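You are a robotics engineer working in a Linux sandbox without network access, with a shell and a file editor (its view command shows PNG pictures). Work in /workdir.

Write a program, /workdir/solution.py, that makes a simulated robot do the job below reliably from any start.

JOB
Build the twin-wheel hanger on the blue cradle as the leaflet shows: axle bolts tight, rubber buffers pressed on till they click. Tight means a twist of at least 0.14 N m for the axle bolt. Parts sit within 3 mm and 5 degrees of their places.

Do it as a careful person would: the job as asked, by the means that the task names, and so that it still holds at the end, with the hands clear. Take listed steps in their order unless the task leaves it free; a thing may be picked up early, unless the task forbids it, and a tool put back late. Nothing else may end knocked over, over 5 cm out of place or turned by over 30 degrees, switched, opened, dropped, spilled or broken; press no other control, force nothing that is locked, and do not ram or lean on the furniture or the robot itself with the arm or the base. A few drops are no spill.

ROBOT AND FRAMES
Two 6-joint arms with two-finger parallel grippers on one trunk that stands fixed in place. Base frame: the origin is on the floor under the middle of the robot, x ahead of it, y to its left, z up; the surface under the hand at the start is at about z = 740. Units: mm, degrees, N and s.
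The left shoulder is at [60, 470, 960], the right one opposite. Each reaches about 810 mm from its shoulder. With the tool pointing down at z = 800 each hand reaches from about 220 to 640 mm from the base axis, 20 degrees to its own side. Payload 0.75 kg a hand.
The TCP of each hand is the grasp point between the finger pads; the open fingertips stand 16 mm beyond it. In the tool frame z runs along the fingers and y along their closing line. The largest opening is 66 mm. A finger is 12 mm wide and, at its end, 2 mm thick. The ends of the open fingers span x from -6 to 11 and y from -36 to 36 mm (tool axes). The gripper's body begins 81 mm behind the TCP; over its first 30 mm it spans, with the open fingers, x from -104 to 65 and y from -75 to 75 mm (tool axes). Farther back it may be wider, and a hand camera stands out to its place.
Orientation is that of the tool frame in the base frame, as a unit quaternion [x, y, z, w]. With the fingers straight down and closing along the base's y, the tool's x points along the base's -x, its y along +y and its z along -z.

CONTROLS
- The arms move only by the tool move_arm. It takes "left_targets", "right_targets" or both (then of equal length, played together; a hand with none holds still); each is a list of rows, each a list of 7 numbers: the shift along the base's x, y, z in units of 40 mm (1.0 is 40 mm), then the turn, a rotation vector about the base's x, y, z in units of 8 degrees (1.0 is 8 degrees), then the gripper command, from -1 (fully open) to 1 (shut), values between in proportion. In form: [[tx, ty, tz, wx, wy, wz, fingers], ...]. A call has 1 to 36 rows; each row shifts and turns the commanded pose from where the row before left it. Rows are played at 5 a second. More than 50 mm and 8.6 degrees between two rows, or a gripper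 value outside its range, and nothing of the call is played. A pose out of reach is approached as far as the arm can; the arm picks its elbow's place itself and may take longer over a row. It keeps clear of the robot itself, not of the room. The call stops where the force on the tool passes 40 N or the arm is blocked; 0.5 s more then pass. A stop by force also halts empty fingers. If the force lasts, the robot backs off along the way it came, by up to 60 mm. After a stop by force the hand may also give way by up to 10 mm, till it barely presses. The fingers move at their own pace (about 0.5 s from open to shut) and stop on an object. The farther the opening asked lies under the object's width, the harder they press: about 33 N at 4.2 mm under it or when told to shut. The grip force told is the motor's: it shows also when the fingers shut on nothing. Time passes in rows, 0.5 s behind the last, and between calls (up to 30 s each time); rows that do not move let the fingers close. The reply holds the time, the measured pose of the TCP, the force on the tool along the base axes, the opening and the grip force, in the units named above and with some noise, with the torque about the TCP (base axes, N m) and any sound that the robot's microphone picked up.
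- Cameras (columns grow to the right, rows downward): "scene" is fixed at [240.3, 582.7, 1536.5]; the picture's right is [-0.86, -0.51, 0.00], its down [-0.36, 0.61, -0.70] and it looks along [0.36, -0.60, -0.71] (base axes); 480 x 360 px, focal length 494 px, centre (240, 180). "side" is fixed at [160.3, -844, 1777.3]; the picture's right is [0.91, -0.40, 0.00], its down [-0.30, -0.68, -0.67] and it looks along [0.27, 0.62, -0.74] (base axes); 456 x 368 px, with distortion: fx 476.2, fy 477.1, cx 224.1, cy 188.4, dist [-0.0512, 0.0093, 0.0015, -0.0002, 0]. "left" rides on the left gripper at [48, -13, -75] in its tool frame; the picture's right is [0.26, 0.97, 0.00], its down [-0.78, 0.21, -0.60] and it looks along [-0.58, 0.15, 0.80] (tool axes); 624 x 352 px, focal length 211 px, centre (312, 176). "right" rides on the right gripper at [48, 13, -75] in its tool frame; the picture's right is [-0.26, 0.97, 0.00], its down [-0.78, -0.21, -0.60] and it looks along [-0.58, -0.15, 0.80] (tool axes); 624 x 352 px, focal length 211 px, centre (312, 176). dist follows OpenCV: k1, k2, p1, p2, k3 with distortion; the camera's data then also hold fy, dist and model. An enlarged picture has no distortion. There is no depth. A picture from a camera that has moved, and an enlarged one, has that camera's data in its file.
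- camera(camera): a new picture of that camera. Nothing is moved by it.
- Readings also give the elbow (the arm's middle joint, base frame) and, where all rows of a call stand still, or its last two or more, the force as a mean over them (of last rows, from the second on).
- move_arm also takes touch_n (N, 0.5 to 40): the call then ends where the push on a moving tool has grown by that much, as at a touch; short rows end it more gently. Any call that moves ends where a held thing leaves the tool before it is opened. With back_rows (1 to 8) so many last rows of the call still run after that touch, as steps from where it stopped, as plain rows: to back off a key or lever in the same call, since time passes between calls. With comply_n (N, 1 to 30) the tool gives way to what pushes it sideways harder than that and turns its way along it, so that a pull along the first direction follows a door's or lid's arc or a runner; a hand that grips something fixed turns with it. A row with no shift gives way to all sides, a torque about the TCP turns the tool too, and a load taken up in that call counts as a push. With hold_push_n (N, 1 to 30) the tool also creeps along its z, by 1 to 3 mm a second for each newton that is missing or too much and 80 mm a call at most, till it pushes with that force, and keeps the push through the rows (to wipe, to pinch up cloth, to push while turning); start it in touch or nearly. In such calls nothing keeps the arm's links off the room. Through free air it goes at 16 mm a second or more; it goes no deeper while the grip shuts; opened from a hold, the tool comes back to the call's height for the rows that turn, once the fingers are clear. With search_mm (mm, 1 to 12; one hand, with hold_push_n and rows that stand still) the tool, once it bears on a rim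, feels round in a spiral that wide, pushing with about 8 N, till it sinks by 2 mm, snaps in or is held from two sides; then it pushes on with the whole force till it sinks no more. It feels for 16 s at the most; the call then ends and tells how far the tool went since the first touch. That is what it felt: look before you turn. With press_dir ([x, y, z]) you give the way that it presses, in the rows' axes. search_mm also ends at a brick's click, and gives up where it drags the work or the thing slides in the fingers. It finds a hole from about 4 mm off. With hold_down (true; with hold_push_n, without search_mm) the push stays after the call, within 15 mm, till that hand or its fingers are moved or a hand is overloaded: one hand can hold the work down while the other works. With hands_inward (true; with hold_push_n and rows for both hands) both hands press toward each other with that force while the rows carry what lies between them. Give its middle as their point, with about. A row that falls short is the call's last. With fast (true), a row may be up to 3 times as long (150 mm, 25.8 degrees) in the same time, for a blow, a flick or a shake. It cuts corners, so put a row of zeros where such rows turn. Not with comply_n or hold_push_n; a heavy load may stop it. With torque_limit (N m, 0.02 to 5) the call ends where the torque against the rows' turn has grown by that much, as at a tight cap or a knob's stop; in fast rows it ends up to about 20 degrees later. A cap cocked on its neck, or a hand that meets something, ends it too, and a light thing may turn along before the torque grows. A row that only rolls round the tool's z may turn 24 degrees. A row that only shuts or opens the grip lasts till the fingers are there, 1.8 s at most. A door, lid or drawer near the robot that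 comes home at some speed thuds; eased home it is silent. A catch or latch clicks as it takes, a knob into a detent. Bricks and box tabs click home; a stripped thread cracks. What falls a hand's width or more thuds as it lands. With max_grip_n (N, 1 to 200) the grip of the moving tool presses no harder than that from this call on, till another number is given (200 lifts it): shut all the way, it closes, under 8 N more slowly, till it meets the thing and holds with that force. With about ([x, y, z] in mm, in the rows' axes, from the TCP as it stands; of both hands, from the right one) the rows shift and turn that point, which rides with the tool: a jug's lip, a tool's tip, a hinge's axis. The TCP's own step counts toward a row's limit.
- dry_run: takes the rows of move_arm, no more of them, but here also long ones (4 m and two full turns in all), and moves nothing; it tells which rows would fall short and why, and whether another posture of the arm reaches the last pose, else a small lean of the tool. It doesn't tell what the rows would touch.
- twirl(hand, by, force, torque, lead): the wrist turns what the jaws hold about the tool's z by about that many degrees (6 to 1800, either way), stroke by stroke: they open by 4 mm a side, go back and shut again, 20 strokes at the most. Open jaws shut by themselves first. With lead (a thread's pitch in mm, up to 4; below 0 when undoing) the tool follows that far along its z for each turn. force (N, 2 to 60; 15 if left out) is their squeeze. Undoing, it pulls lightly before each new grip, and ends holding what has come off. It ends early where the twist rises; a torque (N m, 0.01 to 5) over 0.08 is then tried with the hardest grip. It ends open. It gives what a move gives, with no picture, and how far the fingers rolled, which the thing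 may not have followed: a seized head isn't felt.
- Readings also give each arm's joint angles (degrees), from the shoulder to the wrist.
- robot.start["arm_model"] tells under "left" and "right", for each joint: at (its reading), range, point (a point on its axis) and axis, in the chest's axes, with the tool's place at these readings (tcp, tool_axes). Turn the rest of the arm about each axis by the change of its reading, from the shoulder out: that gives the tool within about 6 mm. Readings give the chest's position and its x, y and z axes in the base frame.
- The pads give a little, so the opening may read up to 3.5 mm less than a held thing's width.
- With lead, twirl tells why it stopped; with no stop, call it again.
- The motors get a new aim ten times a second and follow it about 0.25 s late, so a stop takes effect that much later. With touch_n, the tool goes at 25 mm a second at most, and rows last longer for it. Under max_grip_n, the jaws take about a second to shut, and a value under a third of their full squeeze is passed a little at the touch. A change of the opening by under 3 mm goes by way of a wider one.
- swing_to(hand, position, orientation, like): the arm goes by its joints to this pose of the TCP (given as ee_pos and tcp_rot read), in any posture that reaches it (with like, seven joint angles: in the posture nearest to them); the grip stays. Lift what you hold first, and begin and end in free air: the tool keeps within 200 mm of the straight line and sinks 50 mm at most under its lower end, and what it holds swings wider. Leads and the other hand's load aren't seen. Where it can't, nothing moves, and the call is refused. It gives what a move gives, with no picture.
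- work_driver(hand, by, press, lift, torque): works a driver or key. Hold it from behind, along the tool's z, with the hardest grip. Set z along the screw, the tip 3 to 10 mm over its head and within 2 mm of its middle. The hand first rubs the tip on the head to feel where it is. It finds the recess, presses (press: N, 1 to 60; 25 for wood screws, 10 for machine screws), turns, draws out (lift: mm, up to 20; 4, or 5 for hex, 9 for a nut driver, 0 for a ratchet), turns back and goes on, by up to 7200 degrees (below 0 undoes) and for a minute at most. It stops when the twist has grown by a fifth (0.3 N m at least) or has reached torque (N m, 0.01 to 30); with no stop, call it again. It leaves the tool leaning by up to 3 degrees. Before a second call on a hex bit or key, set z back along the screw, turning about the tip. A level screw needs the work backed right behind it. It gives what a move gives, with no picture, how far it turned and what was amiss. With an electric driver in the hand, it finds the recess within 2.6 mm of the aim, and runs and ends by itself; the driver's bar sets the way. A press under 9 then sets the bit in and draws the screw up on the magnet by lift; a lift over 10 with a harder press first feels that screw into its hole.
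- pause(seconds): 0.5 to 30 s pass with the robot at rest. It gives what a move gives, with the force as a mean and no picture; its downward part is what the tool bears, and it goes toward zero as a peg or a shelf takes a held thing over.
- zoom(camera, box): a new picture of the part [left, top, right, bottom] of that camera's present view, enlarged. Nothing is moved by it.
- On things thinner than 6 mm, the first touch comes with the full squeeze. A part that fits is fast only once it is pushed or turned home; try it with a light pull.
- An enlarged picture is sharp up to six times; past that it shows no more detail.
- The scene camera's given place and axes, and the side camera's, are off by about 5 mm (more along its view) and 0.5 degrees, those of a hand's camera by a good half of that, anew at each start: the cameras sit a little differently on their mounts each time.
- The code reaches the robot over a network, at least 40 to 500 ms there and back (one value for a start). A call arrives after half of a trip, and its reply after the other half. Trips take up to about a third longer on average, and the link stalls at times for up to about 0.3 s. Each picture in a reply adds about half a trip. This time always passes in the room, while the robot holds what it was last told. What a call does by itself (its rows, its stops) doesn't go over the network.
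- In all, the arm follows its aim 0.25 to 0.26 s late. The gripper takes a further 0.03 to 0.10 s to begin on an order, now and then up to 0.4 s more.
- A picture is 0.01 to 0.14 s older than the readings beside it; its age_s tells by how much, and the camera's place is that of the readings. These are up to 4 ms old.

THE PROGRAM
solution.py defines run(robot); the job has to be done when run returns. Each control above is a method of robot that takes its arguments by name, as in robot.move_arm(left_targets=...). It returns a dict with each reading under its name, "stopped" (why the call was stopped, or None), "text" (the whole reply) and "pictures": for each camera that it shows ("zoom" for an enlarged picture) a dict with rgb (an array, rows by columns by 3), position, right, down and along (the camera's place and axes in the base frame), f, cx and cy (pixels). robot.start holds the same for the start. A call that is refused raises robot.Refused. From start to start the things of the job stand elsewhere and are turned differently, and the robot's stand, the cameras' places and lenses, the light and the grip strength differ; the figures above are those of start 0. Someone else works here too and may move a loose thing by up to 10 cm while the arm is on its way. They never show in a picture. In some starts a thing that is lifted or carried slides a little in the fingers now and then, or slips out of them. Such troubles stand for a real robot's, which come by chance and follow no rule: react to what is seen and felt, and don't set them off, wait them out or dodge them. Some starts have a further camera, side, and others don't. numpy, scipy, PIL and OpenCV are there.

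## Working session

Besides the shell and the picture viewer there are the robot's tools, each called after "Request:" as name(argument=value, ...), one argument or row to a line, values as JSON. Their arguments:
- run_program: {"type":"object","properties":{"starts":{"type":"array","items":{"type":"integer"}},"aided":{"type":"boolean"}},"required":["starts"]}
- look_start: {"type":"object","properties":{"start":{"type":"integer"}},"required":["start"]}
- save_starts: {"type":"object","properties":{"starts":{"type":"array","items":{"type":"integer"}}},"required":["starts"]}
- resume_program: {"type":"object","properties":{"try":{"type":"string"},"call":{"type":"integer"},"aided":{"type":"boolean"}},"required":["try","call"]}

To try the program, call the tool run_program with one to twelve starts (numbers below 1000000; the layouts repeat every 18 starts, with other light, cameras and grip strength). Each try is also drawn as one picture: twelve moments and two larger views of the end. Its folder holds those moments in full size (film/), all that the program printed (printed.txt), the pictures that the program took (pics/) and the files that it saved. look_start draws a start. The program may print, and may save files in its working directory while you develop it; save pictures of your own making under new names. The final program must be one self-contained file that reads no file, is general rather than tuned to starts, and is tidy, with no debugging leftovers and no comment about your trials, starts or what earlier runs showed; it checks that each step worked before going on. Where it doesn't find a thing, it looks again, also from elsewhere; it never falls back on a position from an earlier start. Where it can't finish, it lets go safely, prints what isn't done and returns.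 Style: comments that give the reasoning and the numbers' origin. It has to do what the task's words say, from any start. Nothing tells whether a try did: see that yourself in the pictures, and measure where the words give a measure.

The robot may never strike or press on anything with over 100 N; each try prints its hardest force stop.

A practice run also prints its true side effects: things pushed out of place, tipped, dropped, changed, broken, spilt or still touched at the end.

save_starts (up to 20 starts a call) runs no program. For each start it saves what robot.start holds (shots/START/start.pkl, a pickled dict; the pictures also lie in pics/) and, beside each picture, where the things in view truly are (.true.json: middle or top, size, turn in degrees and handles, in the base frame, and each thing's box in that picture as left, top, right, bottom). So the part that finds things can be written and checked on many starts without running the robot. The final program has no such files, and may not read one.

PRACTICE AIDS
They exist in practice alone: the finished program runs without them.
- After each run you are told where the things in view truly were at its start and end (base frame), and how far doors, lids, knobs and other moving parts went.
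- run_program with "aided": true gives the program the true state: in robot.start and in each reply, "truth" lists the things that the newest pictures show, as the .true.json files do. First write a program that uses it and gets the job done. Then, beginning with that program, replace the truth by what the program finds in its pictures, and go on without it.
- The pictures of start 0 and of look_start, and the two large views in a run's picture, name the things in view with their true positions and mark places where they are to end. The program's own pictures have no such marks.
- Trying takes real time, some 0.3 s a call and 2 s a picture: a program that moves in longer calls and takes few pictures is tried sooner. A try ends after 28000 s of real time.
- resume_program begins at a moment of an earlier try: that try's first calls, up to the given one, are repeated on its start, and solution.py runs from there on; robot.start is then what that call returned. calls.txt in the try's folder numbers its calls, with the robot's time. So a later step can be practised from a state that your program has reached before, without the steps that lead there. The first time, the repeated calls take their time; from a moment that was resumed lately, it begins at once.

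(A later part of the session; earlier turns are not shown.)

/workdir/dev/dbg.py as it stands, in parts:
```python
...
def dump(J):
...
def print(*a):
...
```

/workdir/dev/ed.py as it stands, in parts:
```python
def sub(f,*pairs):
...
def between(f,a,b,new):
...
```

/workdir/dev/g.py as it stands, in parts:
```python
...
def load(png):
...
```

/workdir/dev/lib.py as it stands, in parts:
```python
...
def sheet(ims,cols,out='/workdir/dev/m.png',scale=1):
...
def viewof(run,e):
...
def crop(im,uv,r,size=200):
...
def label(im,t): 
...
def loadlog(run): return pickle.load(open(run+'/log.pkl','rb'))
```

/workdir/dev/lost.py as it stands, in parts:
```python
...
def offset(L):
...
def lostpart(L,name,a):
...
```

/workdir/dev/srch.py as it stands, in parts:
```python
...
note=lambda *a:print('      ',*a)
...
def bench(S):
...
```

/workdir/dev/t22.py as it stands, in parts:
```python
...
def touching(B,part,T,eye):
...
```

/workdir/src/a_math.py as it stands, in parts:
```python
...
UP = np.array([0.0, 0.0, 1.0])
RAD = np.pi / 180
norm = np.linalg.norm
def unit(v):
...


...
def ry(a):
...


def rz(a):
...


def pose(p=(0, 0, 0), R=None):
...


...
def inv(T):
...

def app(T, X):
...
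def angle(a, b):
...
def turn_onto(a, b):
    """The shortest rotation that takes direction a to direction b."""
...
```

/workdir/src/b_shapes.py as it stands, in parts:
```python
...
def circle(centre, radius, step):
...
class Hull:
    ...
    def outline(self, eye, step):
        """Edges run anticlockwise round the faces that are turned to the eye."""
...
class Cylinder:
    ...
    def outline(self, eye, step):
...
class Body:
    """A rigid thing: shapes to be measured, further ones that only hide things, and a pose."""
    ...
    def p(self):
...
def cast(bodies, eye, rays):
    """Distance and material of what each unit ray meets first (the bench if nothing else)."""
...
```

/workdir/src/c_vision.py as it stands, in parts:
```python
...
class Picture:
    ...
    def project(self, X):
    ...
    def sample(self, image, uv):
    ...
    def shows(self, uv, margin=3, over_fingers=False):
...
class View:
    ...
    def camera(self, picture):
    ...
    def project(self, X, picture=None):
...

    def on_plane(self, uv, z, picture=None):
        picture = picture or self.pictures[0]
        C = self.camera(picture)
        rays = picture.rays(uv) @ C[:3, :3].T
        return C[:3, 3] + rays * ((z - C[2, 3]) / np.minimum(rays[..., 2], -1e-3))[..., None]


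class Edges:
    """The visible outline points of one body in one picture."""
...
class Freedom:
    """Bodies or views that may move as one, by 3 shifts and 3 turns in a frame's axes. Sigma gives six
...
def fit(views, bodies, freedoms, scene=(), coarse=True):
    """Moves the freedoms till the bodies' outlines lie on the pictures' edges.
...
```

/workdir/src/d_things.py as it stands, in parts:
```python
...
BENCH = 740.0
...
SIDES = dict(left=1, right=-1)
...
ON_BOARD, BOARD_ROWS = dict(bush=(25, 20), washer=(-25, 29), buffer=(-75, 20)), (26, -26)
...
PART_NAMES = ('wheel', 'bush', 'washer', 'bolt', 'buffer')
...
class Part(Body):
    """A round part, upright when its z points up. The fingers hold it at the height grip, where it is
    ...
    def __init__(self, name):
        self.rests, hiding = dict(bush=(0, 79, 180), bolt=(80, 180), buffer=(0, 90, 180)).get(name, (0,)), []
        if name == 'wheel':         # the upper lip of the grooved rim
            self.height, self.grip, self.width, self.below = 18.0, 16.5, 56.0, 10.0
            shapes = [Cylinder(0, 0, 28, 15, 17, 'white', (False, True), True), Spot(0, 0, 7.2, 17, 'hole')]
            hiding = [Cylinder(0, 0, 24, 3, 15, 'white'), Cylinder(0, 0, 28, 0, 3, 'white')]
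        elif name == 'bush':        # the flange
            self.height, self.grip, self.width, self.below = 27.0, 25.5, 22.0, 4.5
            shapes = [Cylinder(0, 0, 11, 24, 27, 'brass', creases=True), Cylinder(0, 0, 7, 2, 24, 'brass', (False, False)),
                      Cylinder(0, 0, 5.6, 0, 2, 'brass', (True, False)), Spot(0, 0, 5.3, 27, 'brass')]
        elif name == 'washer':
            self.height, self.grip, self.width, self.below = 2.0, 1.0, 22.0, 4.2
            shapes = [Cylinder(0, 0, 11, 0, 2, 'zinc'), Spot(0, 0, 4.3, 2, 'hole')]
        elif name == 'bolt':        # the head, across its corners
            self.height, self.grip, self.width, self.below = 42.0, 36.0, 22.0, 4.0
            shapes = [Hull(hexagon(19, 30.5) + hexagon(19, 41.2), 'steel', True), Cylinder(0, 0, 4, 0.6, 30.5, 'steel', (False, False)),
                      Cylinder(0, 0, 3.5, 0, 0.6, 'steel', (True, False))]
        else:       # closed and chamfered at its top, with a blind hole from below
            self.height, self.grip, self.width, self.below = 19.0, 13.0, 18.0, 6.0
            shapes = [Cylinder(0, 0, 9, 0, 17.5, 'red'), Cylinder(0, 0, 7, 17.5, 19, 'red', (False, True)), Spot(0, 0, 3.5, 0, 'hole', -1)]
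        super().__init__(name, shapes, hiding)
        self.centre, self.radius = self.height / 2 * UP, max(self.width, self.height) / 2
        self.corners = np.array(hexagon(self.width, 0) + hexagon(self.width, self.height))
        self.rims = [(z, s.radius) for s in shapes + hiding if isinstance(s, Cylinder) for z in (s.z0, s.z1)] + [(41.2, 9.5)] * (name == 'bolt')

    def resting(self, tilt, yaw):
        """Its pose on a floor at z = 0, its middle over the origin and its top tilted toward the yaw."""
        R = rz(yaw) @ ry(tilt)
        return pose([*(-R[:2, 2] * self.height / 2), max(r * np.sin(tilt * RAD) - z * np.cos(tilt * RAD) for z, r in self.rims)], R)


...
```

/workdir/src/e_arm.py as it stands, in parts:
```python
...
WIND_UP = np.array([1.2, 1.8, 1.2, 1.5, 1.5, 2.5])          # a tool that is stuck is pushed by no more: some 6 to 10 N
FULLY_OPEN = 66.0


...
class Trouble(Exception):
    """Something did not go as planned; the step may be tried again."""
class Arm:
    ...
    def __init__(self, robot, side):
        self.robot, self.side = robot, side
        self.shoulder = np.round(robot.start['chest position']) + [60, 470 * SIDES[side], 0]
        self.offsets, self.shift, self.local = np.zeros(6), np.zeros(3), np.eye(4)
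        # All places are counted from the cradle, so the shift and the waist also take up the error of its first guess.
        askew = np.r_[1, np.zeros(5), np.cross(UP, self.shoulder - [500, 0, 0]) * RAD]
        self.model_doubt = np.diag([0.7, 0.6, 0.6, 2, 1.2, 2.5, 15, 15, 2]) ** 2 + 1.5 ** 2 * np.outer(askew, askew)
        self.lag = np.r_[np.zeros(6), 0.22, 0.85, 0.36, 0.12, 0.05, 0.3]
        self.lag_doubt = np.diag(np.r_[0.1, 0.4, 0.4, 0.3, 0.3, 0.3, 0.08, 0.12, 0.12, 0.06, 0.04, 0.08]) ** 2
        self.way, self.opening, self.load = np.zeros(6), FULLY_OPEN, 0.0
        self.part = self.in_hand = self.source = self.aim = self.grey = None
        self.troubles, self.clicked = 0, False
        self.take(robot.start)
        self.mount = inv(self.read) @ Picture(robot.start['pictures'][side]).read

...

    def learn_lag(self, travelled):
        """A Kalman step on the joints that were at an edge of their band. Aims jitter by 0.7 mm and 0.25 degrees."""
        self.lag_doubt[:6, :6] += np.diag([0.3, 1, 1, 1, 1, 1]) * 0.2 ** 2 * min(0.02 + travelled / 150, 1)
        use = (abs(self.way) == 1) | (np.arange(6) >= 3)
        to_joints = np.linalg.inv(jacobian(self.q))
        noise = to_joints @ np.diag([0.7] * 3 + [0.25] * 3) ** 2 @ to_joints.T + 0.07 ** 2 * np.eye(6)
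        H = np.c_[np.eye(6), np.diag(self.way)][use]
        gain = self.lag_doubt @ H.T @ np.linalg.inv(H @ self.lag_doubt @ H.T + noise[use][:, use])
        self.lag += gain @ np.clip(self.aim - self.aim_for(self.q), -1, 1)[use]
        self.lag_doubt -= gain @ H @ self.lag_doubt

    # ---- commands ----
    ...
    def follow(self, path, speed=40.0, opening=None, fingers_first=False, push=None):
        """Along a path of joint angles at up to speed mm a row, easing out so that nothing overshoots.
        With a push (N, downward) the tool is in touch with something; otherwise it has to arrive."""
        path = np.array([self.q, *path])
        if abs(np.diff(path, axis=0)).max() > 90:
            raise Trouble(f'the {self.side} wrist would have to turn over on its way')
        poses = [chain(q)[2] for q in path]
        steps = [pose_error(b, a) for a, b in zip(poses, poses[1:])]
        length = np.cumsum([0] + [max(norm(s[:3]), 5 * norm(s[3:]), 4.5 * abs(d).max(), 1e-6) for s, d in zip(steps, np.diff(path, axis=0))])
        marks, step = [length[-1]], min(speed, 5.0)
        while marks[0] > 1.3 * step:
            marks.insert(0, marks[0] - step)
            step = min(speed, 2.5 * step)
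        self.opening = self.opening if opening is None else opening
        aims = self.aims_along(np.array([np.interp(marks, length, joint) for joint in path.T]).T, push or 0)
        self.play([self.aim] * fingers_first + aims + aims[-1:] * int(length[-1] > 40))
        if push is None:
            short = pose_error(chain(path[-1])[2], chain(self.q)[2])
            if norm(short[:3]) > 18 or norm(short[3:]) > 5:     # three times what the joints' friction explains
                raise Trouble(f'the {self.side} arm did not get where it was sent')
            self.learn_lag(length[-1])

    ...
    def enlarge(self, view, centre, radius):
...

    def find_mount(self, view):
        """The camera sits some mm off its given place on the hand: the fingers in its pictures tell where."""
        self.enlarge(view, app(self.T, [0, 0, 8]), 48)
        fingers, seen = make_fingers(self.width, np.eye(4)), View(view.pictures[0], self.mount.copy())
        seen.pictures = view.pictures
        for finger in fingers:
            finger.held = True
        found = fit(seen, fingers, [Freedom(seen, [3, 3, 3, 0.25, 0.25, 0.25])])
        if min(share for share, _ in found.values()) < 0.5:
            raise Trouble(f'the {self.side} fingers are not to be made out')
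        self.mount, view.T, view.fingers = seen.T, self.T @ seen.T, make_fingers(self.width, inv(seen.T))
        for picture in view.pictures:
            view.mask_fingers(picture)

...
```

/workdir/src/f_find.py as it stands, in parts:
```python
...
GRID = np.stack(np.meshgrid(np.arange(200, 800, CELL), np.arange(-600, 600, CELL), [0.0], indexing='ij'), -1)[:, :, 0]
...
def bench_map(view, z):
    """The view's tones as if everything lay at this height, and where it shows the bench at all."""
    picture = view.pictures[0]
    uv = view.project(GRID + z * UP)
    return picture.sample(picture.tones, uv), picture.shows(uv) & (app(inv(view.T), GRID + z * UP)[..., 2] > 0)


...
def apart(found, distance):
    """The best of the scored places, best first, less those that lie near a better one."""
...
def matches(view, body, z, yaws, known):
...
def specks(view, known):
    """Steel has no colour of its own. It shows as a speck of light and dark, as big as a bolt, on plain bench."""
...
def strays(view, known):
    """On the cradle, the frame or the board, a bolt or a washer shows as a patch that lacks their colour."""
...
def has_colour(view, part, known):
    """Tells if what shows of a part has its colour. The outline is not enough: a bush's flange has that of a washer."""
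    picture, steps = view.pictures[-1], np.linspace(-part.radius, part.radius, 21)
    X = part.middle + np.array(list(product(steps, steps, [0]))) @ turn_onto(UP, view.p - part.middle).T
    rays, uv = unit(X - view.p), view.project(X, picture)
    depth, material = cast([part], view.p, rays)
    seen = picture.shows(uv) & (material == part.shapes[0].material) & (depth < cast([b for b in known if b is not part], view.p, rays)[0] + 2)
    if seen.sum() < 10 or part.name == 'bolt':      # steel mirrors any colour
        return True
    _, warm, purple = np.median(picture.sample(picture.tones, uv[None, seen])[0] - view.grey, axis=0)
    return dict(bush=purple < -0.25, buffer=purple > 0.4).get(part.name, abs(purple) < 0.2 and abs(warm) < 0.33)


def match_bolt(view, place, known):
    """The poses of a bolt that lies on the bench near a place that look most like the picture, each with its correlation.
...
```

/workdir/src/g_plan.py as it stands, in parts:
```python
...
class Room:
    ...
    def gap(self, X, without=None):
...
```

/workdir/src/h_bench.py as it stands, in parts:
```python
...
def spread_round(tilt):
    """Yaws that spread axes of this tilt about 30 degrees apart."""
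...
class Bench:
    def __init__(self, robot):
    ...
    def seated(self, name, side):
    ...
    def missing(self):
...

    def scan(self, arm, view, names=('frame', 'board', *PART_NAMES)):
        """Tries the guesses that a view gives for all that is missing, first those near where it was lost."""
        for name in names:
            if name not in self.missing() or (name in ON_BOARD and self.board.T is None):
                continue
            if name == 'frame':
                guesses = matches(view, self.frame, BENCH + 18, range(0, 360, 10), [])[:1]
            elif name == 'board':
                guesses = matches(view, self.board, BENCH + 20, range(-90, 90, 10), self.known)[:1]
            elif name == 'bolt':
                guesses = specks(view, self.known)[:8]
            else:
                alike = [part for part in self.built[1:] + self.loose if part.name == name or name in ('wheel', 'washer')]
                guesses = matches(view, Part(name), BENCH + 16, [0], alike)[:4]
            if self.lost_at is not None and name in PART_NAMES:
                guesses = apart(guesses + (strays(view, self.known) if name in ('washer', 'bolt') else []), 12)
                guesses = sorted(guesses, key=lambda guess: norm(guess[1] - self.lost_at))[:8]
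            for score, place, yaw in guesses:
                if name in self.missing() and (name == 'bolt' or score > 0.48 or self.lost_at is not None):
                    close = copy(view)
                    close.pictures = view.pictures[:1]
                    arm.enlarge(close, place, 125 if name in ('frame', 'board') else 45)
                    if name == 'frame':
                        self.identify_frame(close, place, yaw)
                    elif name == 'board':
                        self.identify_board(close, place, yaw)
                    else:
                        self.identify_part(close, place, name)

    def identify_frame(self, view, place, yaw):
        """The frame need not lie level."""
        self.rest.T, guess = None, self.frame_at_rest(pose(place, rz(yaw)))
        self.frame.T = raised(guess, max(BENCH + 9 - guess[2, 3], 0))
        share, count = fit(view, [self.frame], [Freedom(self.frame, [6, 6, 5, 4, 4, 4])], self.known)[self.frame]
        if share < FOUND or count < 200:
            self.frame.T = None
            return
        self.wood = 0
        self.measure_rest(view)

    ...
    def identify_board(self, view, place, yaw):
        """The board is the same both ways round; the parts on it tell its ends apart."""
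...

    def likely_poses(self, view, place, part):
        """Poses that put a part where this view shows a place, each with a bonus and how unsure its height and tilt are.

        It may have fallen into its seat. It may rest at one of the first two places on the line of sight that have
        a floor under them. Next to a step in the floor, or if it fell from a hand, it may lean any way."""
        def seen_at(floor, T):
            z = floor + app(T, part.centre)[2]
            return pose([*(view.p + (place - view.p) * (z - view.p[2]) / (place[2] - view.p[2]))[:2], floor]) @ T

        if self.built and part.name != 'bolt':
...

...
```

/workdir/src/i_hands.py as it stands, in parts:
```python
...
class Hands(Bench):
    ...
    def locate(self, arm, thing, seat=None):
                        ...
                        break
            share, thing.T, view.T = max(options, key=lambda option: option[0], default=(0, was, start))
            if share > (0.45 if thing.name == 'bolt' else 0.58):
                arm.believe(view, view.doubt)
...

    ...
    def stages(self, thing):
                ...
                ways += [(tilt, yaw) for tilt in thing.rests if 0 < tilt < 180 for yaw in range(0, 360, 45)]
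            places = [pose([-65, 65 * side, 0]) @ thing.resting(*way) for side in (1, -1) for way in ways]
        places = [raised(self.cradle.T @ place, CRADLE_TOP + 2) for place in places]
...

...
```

```bash
cd /workdir && cp -r src /tmp/src_bak_0820 && cat > /tmp/e1.py <<'EOF'
exec(open('/workdir/dev/ed.py').read())
sub('e_arm.py','''        self.lag = np.r_[np.zeros(6), 0.22, 0.85, 0.36, 0.12, 0.05, 0.3]
        self.lag_doubt = np.diag(np.r_[0.1, 0.4, 0.4, 0.3, 0.3, 0.3, 0.08, 0.12, 0.12, 0.06, 0.04, 0.08]) ** 2
''','''        self.reset_lag()
''','''    def learn_lag(self, travelled):''','''    def reset_lag(self):
        """Each joint's steady lag and half the width of its band (degrees), as they are on average."""
        self.lag = np.r_[np.zeros(6), 0.22, 0.85, 0.36, 0.12, 0.05, 0.3]
        self.lag_doubt = np.diag(np.r_[0.1, 0.4, 0.4, 0.3, 0.3, 0.3, 0.08, 0.12, 0.12, 0.06, 0.04, 0.08]) ** 2

    def learn_lag(self, travelled):''','''        self.lag_doubt -= gain @ H @ self.lag_doubt
''','''        self.lag[:6] = np.clip(self.lag[:6], -MOST_LAG, MOST_LAG)
        self.lag_doubt -= gain @ H @ self.lag_doubt
''','''FULLY_OPEN = 66.0
''','''MOST_LAG = np.array([0.7, 1.1, 1.4, 0.7, 0.8, 1.1])         # a steady lag beyond this comes from a touch, not from the joints
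FULLY_OPEN = 66.0
''','''                raise Trouble(f'the {self.side} arm did not get where it was sent')''','''                self.reset_lag()
                raise Trouble(f'the {self.side} arm did not get where it was sent')''')
sub('d_things.py','bush=(0, 79, 180)','bush=(0, 82, 180)','''        super().__init__(name, shapes, hiding)
''','''        super().__init__(name, shapes, hiding)
        self.fallen = False     # found after a loss: it may lie any way, and on anything
''')
sub('f_find.py','''    _, warm, purple = np.median(picture.sample(picture.tones, uv[None, seen])[0] - view.grey, axis=0)
    return dict(bush=purple < -0.25, buffer=purple > 0.4).get(part.name, abs(purple) < 0.2 and abs(warm) < 0.33)
''','''    _, warm, purple = tone(X[seen])
    if part.name == 'buffer' and angle(view.p - part.middle, part.T[:3, 2]) < 65:       # a dark middle is the hole in its other end
        middle, ring = (tone(app(part.T, circle(part.height * UP, radius, 1)[0]))[0] for radius in (1.5, 5.7))
        return purple > 0.4 and ring - middle < 0.25
    mirrors = part.name == 'washer' and angle(part.T[:3, 2], UP) > 15       # what stands beside it
    return dict(bush=purple < -0.25, buffer=purple > 0.4).get(part.name, abs(purple) < 0.2 and (abs(warm) < 0.33 or mirrors))
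''','''    picture, steps = view.pictures[-1], np.linspace(-part.radius, part.radius, 21)
''','''    def tone(points):
        return np.median(picture.sample(picture.tones, view.project(points, picture)[None])[0] - view.grey, axis=0)

    picture, steps = view.pictures[-1], np.linspace(-part.radius, part.radius, 21)
''')
open('/workdir/src/f_find.py','a').write('''

def match_outline(view, part, places, reach, known):
    """Poses of a part within reach of some places, leaning any way, each with how much of its outline lies on
    edges that the known things don't explain.

    The outline is drawn for each tilt against the line of sight, turned in steps and slid over the picture."""
    picture, step = copy(view.pictures[-1]), 0.8
    picture.blocked = picture.blocked.copy()
    distance = np.mean([norm(view.p - place) for place in places])
    for u, v in np.vstack([Edges(view, picture, body, known, 2).uv for body in known]).astype(int).tolist():
        cv2.circle(picture.blocked, (u, v), round(1.2 * picture.f / distance) + 1, 1, -1)
    slide, margin = int(reach / step), int(part.radius * 1.25 / step) + 1
    steps = np.arange(-slide - margin, slide + margin + 1) * step
    planes = [pose(place, turn_onto(UP, view.p - place)) for place in places]
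    smooth = cv2.GaussianBlur(picture.tones * np.float32([1, 0.5, 0.5]), (0, 0), 0.4 * step * picture.f / distance)
    edges = []      # for each place and each of eight directions, how clear an edge runs that way
    for plane in planes:
        uv = view.project(app(plane, np.stack(np.meshgrid(steps, steps, [0.0]), -1)[:, :, 0]), picture)
        dy, dx = np.gradient(picture.sample(smooth, uv), axis=(0, 1))
        across = np.array([abs(dy * np.cos(a) - dx * np.sin(a)).max(-1) for a in np.arange(8) * np.pi / 8])
        clear = across ** 2 / (across ** 2 + 0.04 ** 2) * (across / (across.max(0) + 1e-6)) ** 6 * picture.shows(uv)
        clear = [cv2.dilate(np.float32(c), np.ones((3, 3))) for c in clear]
        edges.append([c - 0.5 * cv2.GaussianBlur(c, (0, 0), 5 / step) for c in clear])      # clutter has edges everywhere
    edges, found, eye, n = np.int16(200 * np.array(edges)), [], distance * UP, 2 * slide + 1
    for tilt, spin in product(range(0, 70, 11) if part.name == 'washer' else range(0, 181, 15), (0, 30) if part.name == 'bolt' else [0]):
        drawn = Body('', part.shapes, part.hiding, pose(R=ry(tilt) @ rz(spin)) @ pose(-part.centre))
        X, D, _ = drawn.outline(eye, 3)
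        seen = cast([drawn], eye, unit(X - eye))[0] > norm(X - eye, axis=1) - 1
        X, runs = X[seen] * distance / (distance - X[seen, 2:]), np.degrees(np.arctan2(D[seen, 1], D[seen, 0]))
        for turn in np.linspace(0, 360, max(round(2.4 * part.radius * np.sin(tilt * RAD)), 1), endpoint=False):
            cells = np.rint(X @ rz(turn)[:2].T / step).astype(int) + margin
            score = sum(edges[:, way, i:i + n, j:j + n] for (j, i), way in zip(cells, np.rint((runs + turn) / 22.5).astype(int) % 8))
            k, i, j = np.unravel_index(score.argmax(), score.shape)
            found.append((score.max() / 200 / (len(X) + 10), planes[k] @ pose([(j - slide) * step, (i - slide) * step, 0], rz(turn)) @ drawn.T))
    return sorted(found, key=lambda pair: -pair[0])[:120]
''')
between('h_bench.py','    def likely_poses(self, view, place, part):','\0','') if 0 else None
s=open('/workdir/src/h_bench.py').read(); i=s.index('    def likely_poses(self, view, place, part):')
s=s[:i]+'''    def touching(self, view, part, T):
        """The pose that looks the same from this view, but in which the part has come down on what is under it."""
        sight = app(T, part.centre) - view.p
        shifts = np.outer(BENCH + np.arange(70, 0, -1) - app(T, part.centre)[2], sight / sight[2])
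        X = app(T, np.vstack([circle(z * UP, radius, 6)[0] for z, radius in part.rims])) + shifts[:, None]
        under = (X[..., 2] < self.floor(X, part)).mean(1) > 0.06
        return pose(shifts[under.argmax() if under.any() else -1]) @ T

    def likely_poses(self, view, place, part):
        """Poses that put a part where this view shows a place, each with a bonus and how unsure its height and tilt are.

        It may have fallen into its seat. It may rest at one of the first two places on the line of sight that have
        a floor under them. If it fell from a hand, it may lean any way."""
        def seen_at(floor, T):
            z = floor + app(T, part.centre)[2]
            return pose([*(view.p + (place - view.p) * (z - view.p[2]) / (place[2] - view.p[2]))[:2], floor]) @ T

        if self.built and part.name != 'bolt':
            for seat in (self.seat(part.name, side) for side in SIDES.values() if not self.seated(part.name, side)):
                if norm(seen_at(seat[2, 3], part.resting(0, 0))[:3, 3] - seat[:3, 3]) < 15:
                    yield 0.05, 0.5, seat
        heights, others = BENCH + np.arange(60, -1, -1), [b for b in self.known if b is not part]
        line = np.array([seen_at(z + min(8 - part.height / 2, 0), np.eye(4))[:3, 3] for z in heights])
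        floors = heights[np.flatnonzero(np.diff(self.floor(line, part) > heights - 0.5, prepend=False))[:3:2]]
        for floor in floors:
            if part.name != 'bolt':
                yield from ((0, 0.5, seen_at(floor, part.resting(tilt, yaw))) for tilt in part.rests for yaw in spread_round(tilt))
            elif floor == BENCH:      # here it has to match by its shading as well
                for likeness, T in match_bolt(view, app(seen_at(floor, part.resting(80, 0)), part.centre), others):
                    yield likeness - 0.3, 0, T
        if part.fallen:
            found = match_outline(view, part, [app(seen_at(floors[0], part.resting(45, 0)), part.centre)], 18, others)
            for score, _, T in apart([(score, np.r_[app(T, part.centre), 18 * T[:3, 2]], T) for score, T in found], 8)[:4]:
                yield (score - 0.4 if part.name == 'bolt' else -0.08), 8, self.touching(view, part, T)

    def best_pose(self, view, place, part):
        """The likely pose that fits best, with its score. A place where a closer look found nothing counts for less."""
        best = 0, None
        for bonus, unsure, part.T in list(self.likely_poses(view, place, part)):
            if best[0] < 0.93 + bonus:
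                aside, spin = (3.5, 12) if unsure else (1.2, 6)
                freedom = Freedom(part, [aside, aside, 1 + unsure / 3, unsure, unsure, spin], pose(part.middle))
                share, count = fit(view, [part], [freedom], self.known)[part]
                score = share + bonus - 0.1 * sum(norm(part.middle - other) < 12 for other in self.mistaken)
                if score > best[0] and count > (60 if part.name == 'bolt' else 30) and has_colour(view, part, self.known):
                    best = score, part.T
        return best

    def identify_part(self, view, place, name):
        part = Part(name)
        part.fallen = self.lost_at is not None
        score, part.T = self.best_pose(view, place, part)
        note('identify', name, place, round(score, 2), *([part.middle, round(angle(part.T[:3, 2], UP))] if score else []))
        if score > 0.7 and all(norm(part.middle - other.middle) > 12 for other in self.loose + self.built[1:]):
            self.loose.append(part)
'''
open('/workdir/src/h_bench.py','w').write(s)
EOF
python3 /tmp/e1.py; cat dev/lost.py; cat > dev/t24.py <<'EOF'
# re-identifies every guess of round 032 with the present code
exec(open('/workdir/dev/lost.py').read().split("if __name__")[0])
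exec('def bench'+open('/workdir/dev/srch.py').read().split("def bench")[1].split('class FakeArm')[0])
import re
name=sys.argv[1]; out=[]
for run in sorted(glob.glob('/workdir/runs/'+(sys.argv[2] if len(sys.argv)>2 else '032*'))):
    L=loadlog(run)
    if not [e for e in L if e['kind']=='mark' and 'frame' in e['name']]: continue
    off=offset(L); drop=None; last=None; neg=0
    for e in L:
        if e['kind']=='note' and e['text'].startswith('DROP '+name): drop=e; neg=0
        if e['kind']=='fit' and e['by']=='identify_part': last=e
        if e['kind']=='note' and e['text'].startswith('identify '+name) and drop and last and last['n']==e['n']:
            try: t=lostpart(L,name,drop['n'])
            except IndexError: continue
            X=t['centre']+off; place=np.array([float(x) for x in e['text'].split('[')[1].split(']')[0].split()]); old=float(e['text'].split(']')[1].split()[0])
            v=viewof(run,last); u=unit(place-v.p); d=X-v.p; miss=norm(d-u*(d@u))
            if miss>22:
                neg+=1
                if neg>6: continue
            B=bench(last['scene']); part=Part(name); part.fallen=True; t0=time.time()
            s,T=B.best_pose(v,place,part); dt=time.time()-t0
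            if T is None: r=dict(err=99,dz=0,tilt=0,dup=False)
            else:
                m=app(T,part.centre); u=unit(m-v.p); r=dict(err=norm(d-u*(d@u)),dz=m[2]-X[2],tilt=angle(T[:3,2],UP),dup=any(norm(m-o.middle)<12 for o in B.loose+B.built[1:]))
            out.append(dict(run=run[-3:],n=e['n'],drop=drop['n'],miss=miss,old=old,new=s,tt=t['tilt'],z=X[2],dt=dt,dist=norm(d),m=None if T is None else m,**r))
pickle.dump(out,open(f'/workdir/dev/t24_{name}.pkl','wb'))
for o in out:
    if (o['miss']<22 or o['new']>0.6) and not o['dup']: print(o['run'],o['n'],'POS' if o['miss']<22 else 'neg',f"d{o['dist']:.0f} old {o['old']:.2f} new {o['new']:.2f} err {o['err']:.0f},{o['dz']:.0f} tilt {o['tilt']:.0f}/{o['tt']:.0f} z{o['z']:.0f} {o['dt']:.1f}s")
print(len(out))
EOF
(python3 dev/t24.py bolt > /tmp/b.txt 2>&1 &) ; python3 dev/t24.py washer; sleep 20; cat /tmp/b.txt
```

```text
# lost.py RUN:name:from:to ... crops round the true place of the lost part in each lookout
exec(open('/workdir/dev/lib.py').read())
def offset(L):
    m=[e for e in L if e['kind']=='mark' and 'frame' in e['name']][0]
    t=[x for e in L if e['kind']=='truth' and e['n']<=m['n'] for x in e['truth'] if x['name']=='hanger frame'][-1]
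    F=m['state']['fixed'][1]; yaw=t['yaw']+90 if 'yaw' in t else 0
    return np.r_[app(F,[-48.5,0,0])[:2]-t['centre'][:2],0]
def lostpart(L,name,a):
    T=[e for e in L if e['kind']=='truth']; before=[t['centre'] for t in [e for e in T if e['n']<a][-1]['truth']]
    return [t for t in [e for e in T if e['n']>=a+2][0]['truth'] if name in t['name'] and t['centre'] not in before][0]
if __name__=='__main__' and len(sys.argv)>1 and ':' in sys.argv[1]:
  ims=[]
  for arg in sys.argv[1:]:
    r,name,a,b=arg.split(':'); run=glob.glob('/workdir/runs/'+r)[0]; L=loadlog(run); a,b=int(a),int(b); X=lostpart(L,name,a)['centre']+offset(L); row=[]
    for e in L:
        if e['kind']=='fit' and e['by']=='orient' and a<=e['n']<=b:
            v=viewof(run,e); p=v.pictures[0]; uv=v.project(X)
            if p.shows(uv) and app(inv(v.T),X)[2]>0:
                best=(p,e['calls'][0])
                for c in range(e['calls'][0]+1,e['calls'][0]+14):
                    try: z=picof(run,c)
                    except KeyError: break
                    if z.f<p.f*1.05: break
                    if (abs(v.project(X,z)-z.size/2)<z.size*0.35).all(): best=(z,c); break
                z=best[0]; row.append(label(crop(z.rgb,v.project(X,z),40*z.f/app(inv(v.T),X)[2],180),f'{r[-3:]}:{best[1]}'))
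    ims+=(row+[np.zeros((180,180,3),np.uint8)]*7)[:7]; print(arg,X)
  sheet(ims,7)
198 472 POS d343 old 0.86 new 0.86 err 1,1 tilt 0/0 z761 0.2s
198 530 POS d436 old 0.80 new 0.80 err 1,2 tilt 77/103 z750 0.5s
200 521 POS d359 old 0.00 new 0.46 err 8,16 tilt 108/73 z750 0.5s
200 530 POS d362 old 0.00 new 0.54 err 2,9 tilt 30/73 z750 0.6s
200 538 POS d438 old 0.00 new 0.42 err 1,8 tilt 31/73 z750 0.4s
200 560 POS d392 old 0.00 new 0.50 err 14,14 tilt 60/73 z750 0.3s
200 590 POS d288 old 1.00 new 1.00 err 0,-1 tilt 0/180 z761 0.2s
200 597 neg d381 old 0.00 new 0.61 err 62,5 tilt 109/180 z761 0.3s
202 701 POS d362 old 0.90 new 0.90 err 0,-0 tilt 0/180 z741 0.3s
207 537 POS d358 old 1.00 new 1.00 err 1,-0 tilt 0/180 z741 0.2s
207 596 POS d328 old 1.00 new 1.00 err 2,-1 tilt 0/0 z761 0.2s
208 679 POS d357 old 0.83 new 0.86 err 1,0 tilt 5/0 z757 0.2s
210 459 POS d337 old 1.00 new 1.00 err 0,-1 tilt 0/0 z762 0.3s
210 489 neg d327 old 0.20 new 0.60 err 180,-39 tilt 102/27 z784 0.4s
210 636 POS d415 old 0.00 new 0.60 err 7,-5 tilt 4/27 z784 0.5s
212 615 POS d374 old 0.81 new 0.86 err 1,-1 tilt 5/0 z741 0.2s
212 659 POS d417 old 0.80 new 0.86 err 1,1 tilt 6/180 z741 0.6s
213 539 POS d323 old 1.00 new 1.00 err 0,-0 tilt 0/0 z757 0.2s
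213 608 neg d346 old 0.00 new 0.79 err 0,6 tilt 13/165 z760 0.5s
213 609 POS d346 old 0.95 new 0.95 err 0,-3 tilt 0/165 z760 0.3s
215 654 POS d416 old 0.00 new 0.88 err 1,1 tilt 58/55 z749 0.4s
215 1064 POS d586 old 0.00 new 0.42 err 49,29 tilt 31/55 z749 0.8s
59
```

```bash
sleep 45; cat /tmp/b.txt; pgrep -f t24
```

```text
11252
```

```bash
sleep 60; cat /tmp/b.txt; pgrep -f t24
```

```text
198 583 POS d352 old 0.56 new 0.76 err 0,8 tilt 66/65 z760 0.8s
198 585 neg d352 old 0.61 new 0.61 err 138,-11 tilt 80/65 z760 1.4s
198 586 neg d352 old 0.46 new 0.71 err 216,-6 tilt 51/65 z760 1.5s
198 592 POS d321 old 0.56 new 0.72 err 1,2 tilt 66/65 z760 0.7s
198 596 POS d320 old 0.59 new 0.59 err 4,6 tilt 87/65 z760 0.9s
198 606 POS d267 old 0.30 new 0.75 err 0,2 tilt 66/65 z760 0.7s
198 611 POS d421 old 0.41 new 0.57 err 12,17 tilt 23/65 z760 0.5s
198 631 POS d396 old 0.34 new 0.90 err 2,0 tilt 60/65 z760 0.7s
198 667 neg d316 old 0.36 new 0.90 err 130,-29 tilt 60/56 z790 0.6s
198 668 neg d316 old 0.41 new 0.64 err 90,-41 tilt 80/56 z790 1.4s
198 673 neg d278 old 0.56 new 0.78 err 165,-27 tilt 66/56 z790 0.5s
198 687 POS d324 old 0.46 new 0.89 err 1,-1 tilt 60/56 z790 0.9s
198 694 POS d380 old 0.51 new 0.84 err 1,2 tilt 56/56 z790 0.5s
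198 695 POS d380 old 0.40 new 0.79 err 2,3 tilt 53/56 z790 0.5s
200 777 POS d345 old 1.13 new 1.13 err 1,1 tilt 80/80 z747 0.8s
200 807 POS d399 old 0.81 new 0.81 err 1,1 tilt 80/80 z747 1.4s
202 854 POS d335 old 1.07 new 1.07 err 1,0 tilt 80/80 z747 0.6s
202 879 POS d318 old 0.25 new 0.61 err 2,-4 tilt 116/109 z756 0.6s
202 880 POS d318 old 0.77 new 0.77 err 7,-9 tilt 80/109 z756 1.8s
202 887 POS d148 old 0.53 new 0.77 err 1,0 tilt 109/109 z756 1.6s
202 888 POS d148 old 0.55 new 0.77 err 1,0 tilt 109/109 z756 0.6s
202 896 POS d327 old 0.55 new 0.78 err 2,-4 tilt 107/109 z756 1.4s
202 901 neg d327 old 0.38 new 0.77 err 226,-3 tilt 50/109 z756 1.2s
202 905 POS d317 old 0.67 new 0.77 err 7,-9 tilt 80/109 z756 1.5s
202 906 POS d317 old 0.29 new 0.61 err 2,-3 tilt 114/109 z756 0.8s
202 916 POS d384 old 0.56 new 0.67 err 2,-5 tilt 105/109 z756 1.5s
202 917 POS d384 old 0.32 new 0.71 err 2,-2 tilt 108/109 z756 0.6s
202 927 POS d388 old 0.40 new 0.65 err 3,2 tilt 97/109 z756 1.0s
202 946 POS d483 old 0.56 new 0.84 err 1,-0 tilt 112/109 z756 1.0s
202 955 POS d257 old 0.19 new 0.40 err 7,-9 tilt 80/109 z756 1.2s
202 1037 POS d325 old 0.64 new 0.74 err 2,-2 tilt 106/109 z756 1.6s
202 1047 POS d321 old 0.82 new 0.82 err 6,-9 tilt 80/109 z756 1.0s
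202 1054 POS d148 old 0.62 new 0.75 err 1,0 tilt 110/109 z756 1.0s
202 1055 POS d148 old 0.59 new 0.73 err 1,1 tilt 109/109 z756 0.6s
202 1063 POS d328 old 0.59 new 0.69 err 5,-8 tilt 80/109 z756 1.0s
202 1073 POS d319 old 0.69 new 0.79 err 7,-9 tilt 80/109 z756 1.0s
202 1074 POS d319 old 0.27 new 0.55 err 2,-1 tilt 108/109 z756 0.5s
202 1084 POS d386 old 0.52 new 0.65 err 2,-4 tilt 110/109 z756 1.0s
202 1085 POS d386 old 0.31 new 0.75 err 1,-1 tilt 112/109 z756 0.5s
202 1095 POS d387 old 0.41 new 0.63 err 3,-2 tilt 111/109 z756 1.0s
202 1114 POS d261 old 0.20 new 0.30 err 5,17 tilt 35/109 z756 1.0s
202 1120 POS d484 old 0.49 new 0.81 err 2,-1 tilt 112/109 z756 1.0s
202 1167 POS d316 old 0.37 new 0.65 err 1,-3 tilt 115/109 z756 0.5s
202 1169 POS d316 old 0.76 new 0.76 err 7,-9 tilt 80/109 z756 1.0s
205 801 POS d330 old 0.61 new 0.57 err 2,1 tilt 84/80 z763 0.5s
205 806 neg d330 old 0.00 new 0.83 err 184,-9 tilt 133/80 z763 0.9s
205 811 POS d355 old 0.34 new 0.30 err 19,13 tilt 15/80 z763 0.5s
205 829 POS d424 old 0.72 new 0.60 err 15,12 tilt 29/80 z763 0.5s
205 849 POS d326 old 0.54 new 0.60 err 8,-1 tilt 77/80 z763 0.6s
205 859 POS d357 old 0.29 new 0.49 err 14,15 tilt 171/80 z763 0.5s
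205 875 POS d309 old 0.39 new 0.36 err 7,-4 tilt 88/80 z763 0.5s
205 885 POS d427 old 0.74 new 0.88 err 5,2 tilt 80/80 z763 0.5s
205 907 neg d345 old 0.96 new 0.96 err 1,0 tilt 80/80 z747 0.8s
207 661 POS d378 old 1.04 new 1.04 err 2,0 tilt 80/80 z747 0.7s
207 682 POS d369 old 0.50 new 0.69 err 1,-3 tilt 63/64 z764 0.5s
207 685 neg d369 old 0.34 new 0.79 err 160,-7 tilt 141/64 z764 0.9s
207 686 neg d369 old 0.55 new 0.66 err 174,-5 tilt 21/64 z764 1.0s
207 687 neg d369 old 0.44 new 0.62 err 178,-11 tilt 106/64 z764 1.0s
207 691 POS d362 old 0.59 new 0.88 err 2,-4 tilt 68/64 z764 0.6s
207 702 POS d320 old 0.52 new 0.64 err 2,-6 tilt 63/64 z764 0.5s
207 712 POS d329 old 0.53 new 0.82 err 2,-2 tilt 69/64 z764 0.5s
207 837 POS d371 old 0.52 new 0.75 err 1,-4 tilt 62/64 z764 0.6s
207 846 POS d362 old 0.59 new 0.84 err 2,-5 tilt 61/64 z764 0.5s
207 856 POS d323 old 0.56 new 0.65 err 2,-5 tilt 62/64 z764 0.5s
207 866 POS d326 old 0.53 new 0.82 err 2,-2 tilt 69/64 z764 0.5s
207 929 POS d368 old 0.47 new 0.77 err 1,-4 tilt 62/64 z764 0.5s
207 961 POS d362 old 0.60 new 0.80 err 2,-5 tilt 66/64 z764 0.5s
208 893 POS d338 old 0.35 new 0.72 err 2,-1 tilt 75/80 z763 0.5s
208 897 neg d338 old 0.22 new 0.87 err 172,-6 tilt 38/80 z763 0.8s
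208 898 neg d338 old 0.26 new 0.90 err 177,-3 tilt 143/80 z763 0.9s
208 904 POS d347 old 0.72 new 0.82 err 3,3 tilt 75/80 z763 0.5s
208 928 POS d366 old 0.95 new 0.95 err 1,0 tilt 80/80 z747 0.9s
210 693 neg d439 old 0.44 new 0.63 err 96,2 tilt 95/80 z747 0.9s
210 705 POS d409 old 0.86 new 0.86 err 2,1 tilt 80/80 z747 0.9s
212 808 POS d315 old 0.67 new 0.79 err 1,-5 tilt 79/77 z763 0.5s
212 814 neg d315 old 0.26 new 0.72 err 222,-9 tilt 66/77 z763 0.9s
212 818 POS d317 old 0.69 new 0.83 err 1,-3 tilt 82/77 z763 0.5s
212 829 POS d334 old 0.34 new 0.40 err 5,9 tilt 134/77 z763 0.4s
212 836 POS d374 old 0.63 new 0.98 err 1,-4 tilt 78/77 z763 0.4s
212 861 POS d339 old 0.71 new 0.89 err 1,-7 tilt 79/77 z763 0.5s
213 698 neg d342 old 0.00 new 0.77 err 235,-4 tilt 49/80 z763 0.7s
213 702 POS d350 old 0.71 new 0.80 err 1,1 tilt 81/80 z763 0.5s
213 735 POS d323 old 0.74 new 0.80 err 1,-2 tilt 81/80 z768 0.5s
215 726 POS d404 old 0.93 new 0.93 err 2,1 tilt 80/80 z747 0.9s
215 754 POS d342 old 1.06 new 1.06 err 1,1 tilt 80/80 z747 0.6s
129
```

```bash
cd /workdir && cat > dev/t25.py <<'EOF'
exec(open('/workdir/dev/lib.py').read())
out=pickle.load(open(f'/workdir/dev/t24_{sys.argv[1]}.pkl','rb')); ims=[]
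for o in out:
    if o['miss']>22 and o['new']>0.62 and not o['dup']:
        run=glob.glob('/workdir/runs/032*'+o['run'])[0]; L=loadlog(run)
        e=[e for e in L if e['kind']=='fit' and e['by']=='identify_part' and e['n']==o['n']][-1]; v=viewof(run,e); z=v.pictures[-1]
        ims.append(label(crop(z.rgb,v.project(o['m'],z),35*z.f/app(inv(v.T),o['m'])[2],200),f"{o['run']}:{o['n']} {o['new']:.2f} t{o['tilt']:.0f}"))
sheet(ims,6)
EOF
python3 dev/t25.py bolt
```

```text
(no output)
```

View /workdir/dev/m.png

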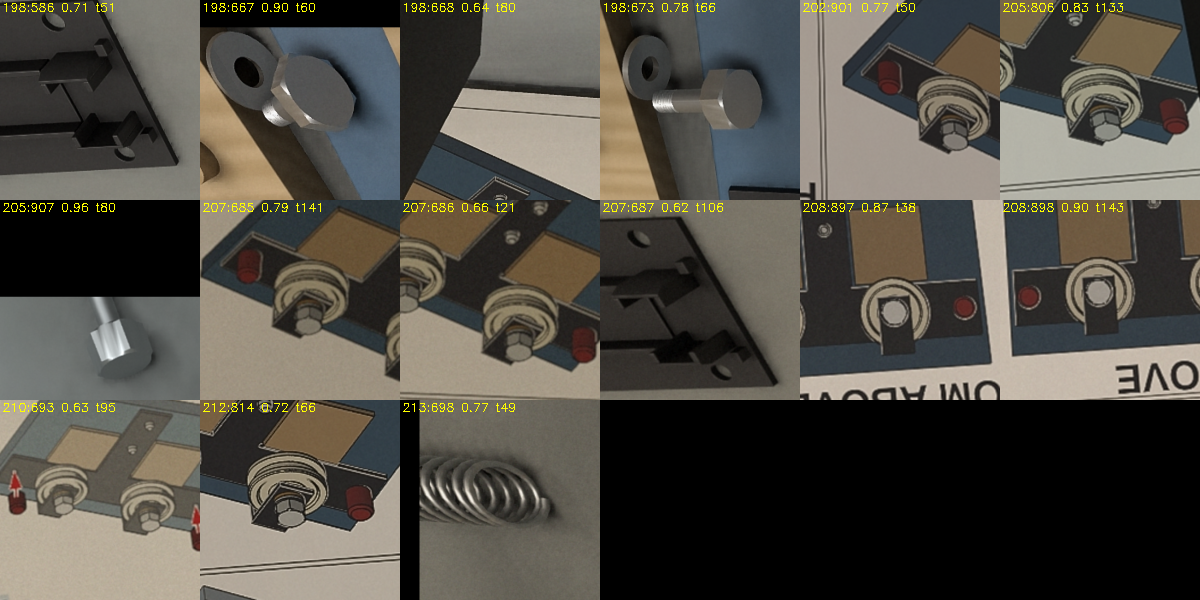

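```bash
cd /workdir && cat > /tmp/e2.py <<'EOF'
exec(open('/workdir/dev/ed.py').read())
sub('h_bench.py','''                yield (score - 0.4 if part.name == 'bolt' else -0.08), 8, self.touching(view, part, T)
''','''                T = self.touching(view, part, T)
                if part.name in ('bush', 'buffer') or self.beside_things(app(T, part.centre), part.radius) or part.at_rest(T):
                    yield (score - 0.4 if part.name == 'bolt' else -0.08), 8, T
''','''        a floor under them. If it fell from a hand, it may lean any way."""''','''        a floor under them. If it fell from a hand, it may lean any way; but without a colour to tell it from the
        drawings on the leaflet, only where there is something to lean on."""''','''    def touching(self, view, part, T):''','''    def beside_things(self, place, distance):
        return min(thing.gap(np.array([[*place[:2], BENCH + 10]])) for thing in self.known if not isinstance(thing, Part) or thing.name == 'wheel') < distance

    def touching(self, view, part, T):''')
between('h_bench.py','''    def scan(self, arm, view, names''','''    def identify_frame''','''    def guesses(self, arm, view, name):
        """Places in a view where a thing may be, each with a yaw; those near where it was lost come first."""
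        if name == 'frame':
            found = matches(view, self.frame, BENCH + 18, range(0, 360, 10), [])[:1]
        elif name == 'board':
            found = matches(view, self.board, BENCH + 20, range(-90, 90, 10), self.known)[:1]
        elif name == 'bolt':
            found = specks(view, self.known)[:8]
        else:
            alike = [part for part in self.built[1:] + self.loose if part.name == name or name in ('wheel', 'washer')]
            found = matches(view, Part(name), BENCH + 16, [0], alike)[:4]
        colourless = self.lost_at is not None and name in ('washer', 'bolt')
        if self.lost_at is not None:
            found = apart(found + (strays(view, self.known) if colourless else []), 12)
            found = sorted(found, key=lambda guess: norm(guess[1] - self.lost_at))[:8]
        yield from ((place, yaw) for score, place, yaw in found if score > 0.48 or name == 'bolt' or self.lost_at is not None)
        if colourless and name in self.missing():       # what leans on the things round about shows by its outline alone
            places = [np.array([*self.lost_at[:2] + shift, BENCH + 16]) for shift in product(range(-120, 121, 60), repeat=2)]
            places = [place for place in places if self.beside_things(place, 40) and view.shows(place) and norm(place - view.p) < 450]
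            if places:
                found = match_outline(arm.enlarged(view, np.mean(places, axis=0), 140), Part(name), places, 32, self.known)
                yield from ((place, 0) for _, place in apart([(score, app(T, Part(name).centre)) for score, T in found], 20)[:4])

    def scan(self, arm, view, names=('frame', 'board', *PART_NAMES)):
        """Tries the guesses that a view gives for all that is missing."""
        for name in names:
            if name not in self.missing() or (name in ON_BOARD and self.board.T is None):
                continue
            for place, yaw in self.guesses(arm, view, name):
                if name == 'frame':
                    self.identify_frame(arm.enlarged(view, place, 125), place, yaw)
                elif name == 'board':
                    self.identify_board(arm.enlarged(view, place, 125), place, yaw)
                else:
                    self.identify_part(arm.enlarged(view, place, 45), place, name)
                if name not in self.missing():
                    break

''')
sub('h_bench.py','''if colourless and name in self.missing():       #''','''if colourless:      #''')
sub('e_arm.py','''    def find_mount(self, view):''','''    def enlarged(self, view, centre, radius):
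        """A copy of a view, with the wide picture and a new enlarged one."""
        close = copy(view)
        close.pictures = view.pictures[:1]
        self.enlarge(close, centre, radius)
        return close

    def find_mount(self, view):''')
sub('c_vision.py','''    def on_plane(self, uv, z, picture=None):
        picture = picture or self.pictures[0]
        C = self.camera(picture)
        rays = picture.rays(uv) @ C[:3, :3].T
        return C[:3, 3] + rays * ((z - C[2, 3]) / np.minimum(rays[..., 2], -1e-3))[..., None]
''','''    def shows(self, X):
        return self.pictures[0].shows(self.project(X)) & (app(inv(self.T), X)[..., 2] > 0)
''')
sub('f_find.py','''    picture = view.pictures[0]
    uv = view.project(GRID + z * UP)
    return picture.sample(picture.tones, uv), picture.shows(uv) & (app(inv(view.T), GRID + z * UP)[..., 2] > 0)
''','''    picture = view.pictures[0]
    return picture.sample(picture.tones, view.project(GRID + z * UP)), view.shows(GRID + z * UP)
''')
sub('d_things.py','''    def resting(self, tilt, yaw):''','''    def at_rest(self, T):
        return min(abs(angle(T[:3, 2], UP) - tilt) for tilt in self.rests) < 15

    def resting(self, tilt, yaw):''')
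sub('i_hands.py','''            places = [pose([-65, 65 * side, 0])''','''            if not thing.at_rest(thing.T):      # what leans on something may be set down as it is, to topple
                ways += [(angle(thing.T[:3, 2], UP), yaw) for yaw in range(0, 360, 45)]
            places = [pose([-65, 65 * side, 0])''',
'''            share, thing.T, view.T = max(options, key=lambda option: option[0], default=(0, was, start))
''','''            if not seat and thing is not self.frame and thing.fallen and not any(option[0] > 0.8 for option in options):
                view.T = start      # from afar, one pose is easily taken for another
                score, T = self.best_pose(view, app(was, thing.centre), thing)
                options += [(score - 0.1, T, start)] * (score > 0.7)
            share, thing.T, view.T = max(options, key=lambda option: option[0], default=(0, was, start))
''')
EOF
python3 /tmp/e2.py; grep -n on_plane src/*.py dev/dbg.py; python3 dev/lost.py '032*200:washer:515:570' '032*210:washer:480:640' '032*215:washer:640:700'
```

```text
Traceback (most recent call last):
  File "/workdir/dev/lost.py", line 14, in <module>
    r,name,a,b=arg.split(':'); run=glob.glob('/workdir/runs/'+r)[0]; L=loadlog(run); a,b=int(a),int(b); X=lostpart(L,name,a)['centre']+offset(L); row=[]
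                                                                                                          ~~~~~~~~^^^^^^^^^^
  File "/workdir/dev/lost.py", line 10, in lostpart
    return [t for t in [e for e in T if e['n']>=a+2][0]['truth'] if name in t['name'] and t['centre'] not in before][0]
           ~~~~~~~~~~~~~~~~~~~~~~~~~~~~~~~~~~~~~~~~~~~~~~~~~~~~~~~~~~~~~~~~~~~~~~~~~~~~~~~~~~~~~~~~~~~~~~~~~~~~~~~~~^^^
IndexError: list index out of range
```

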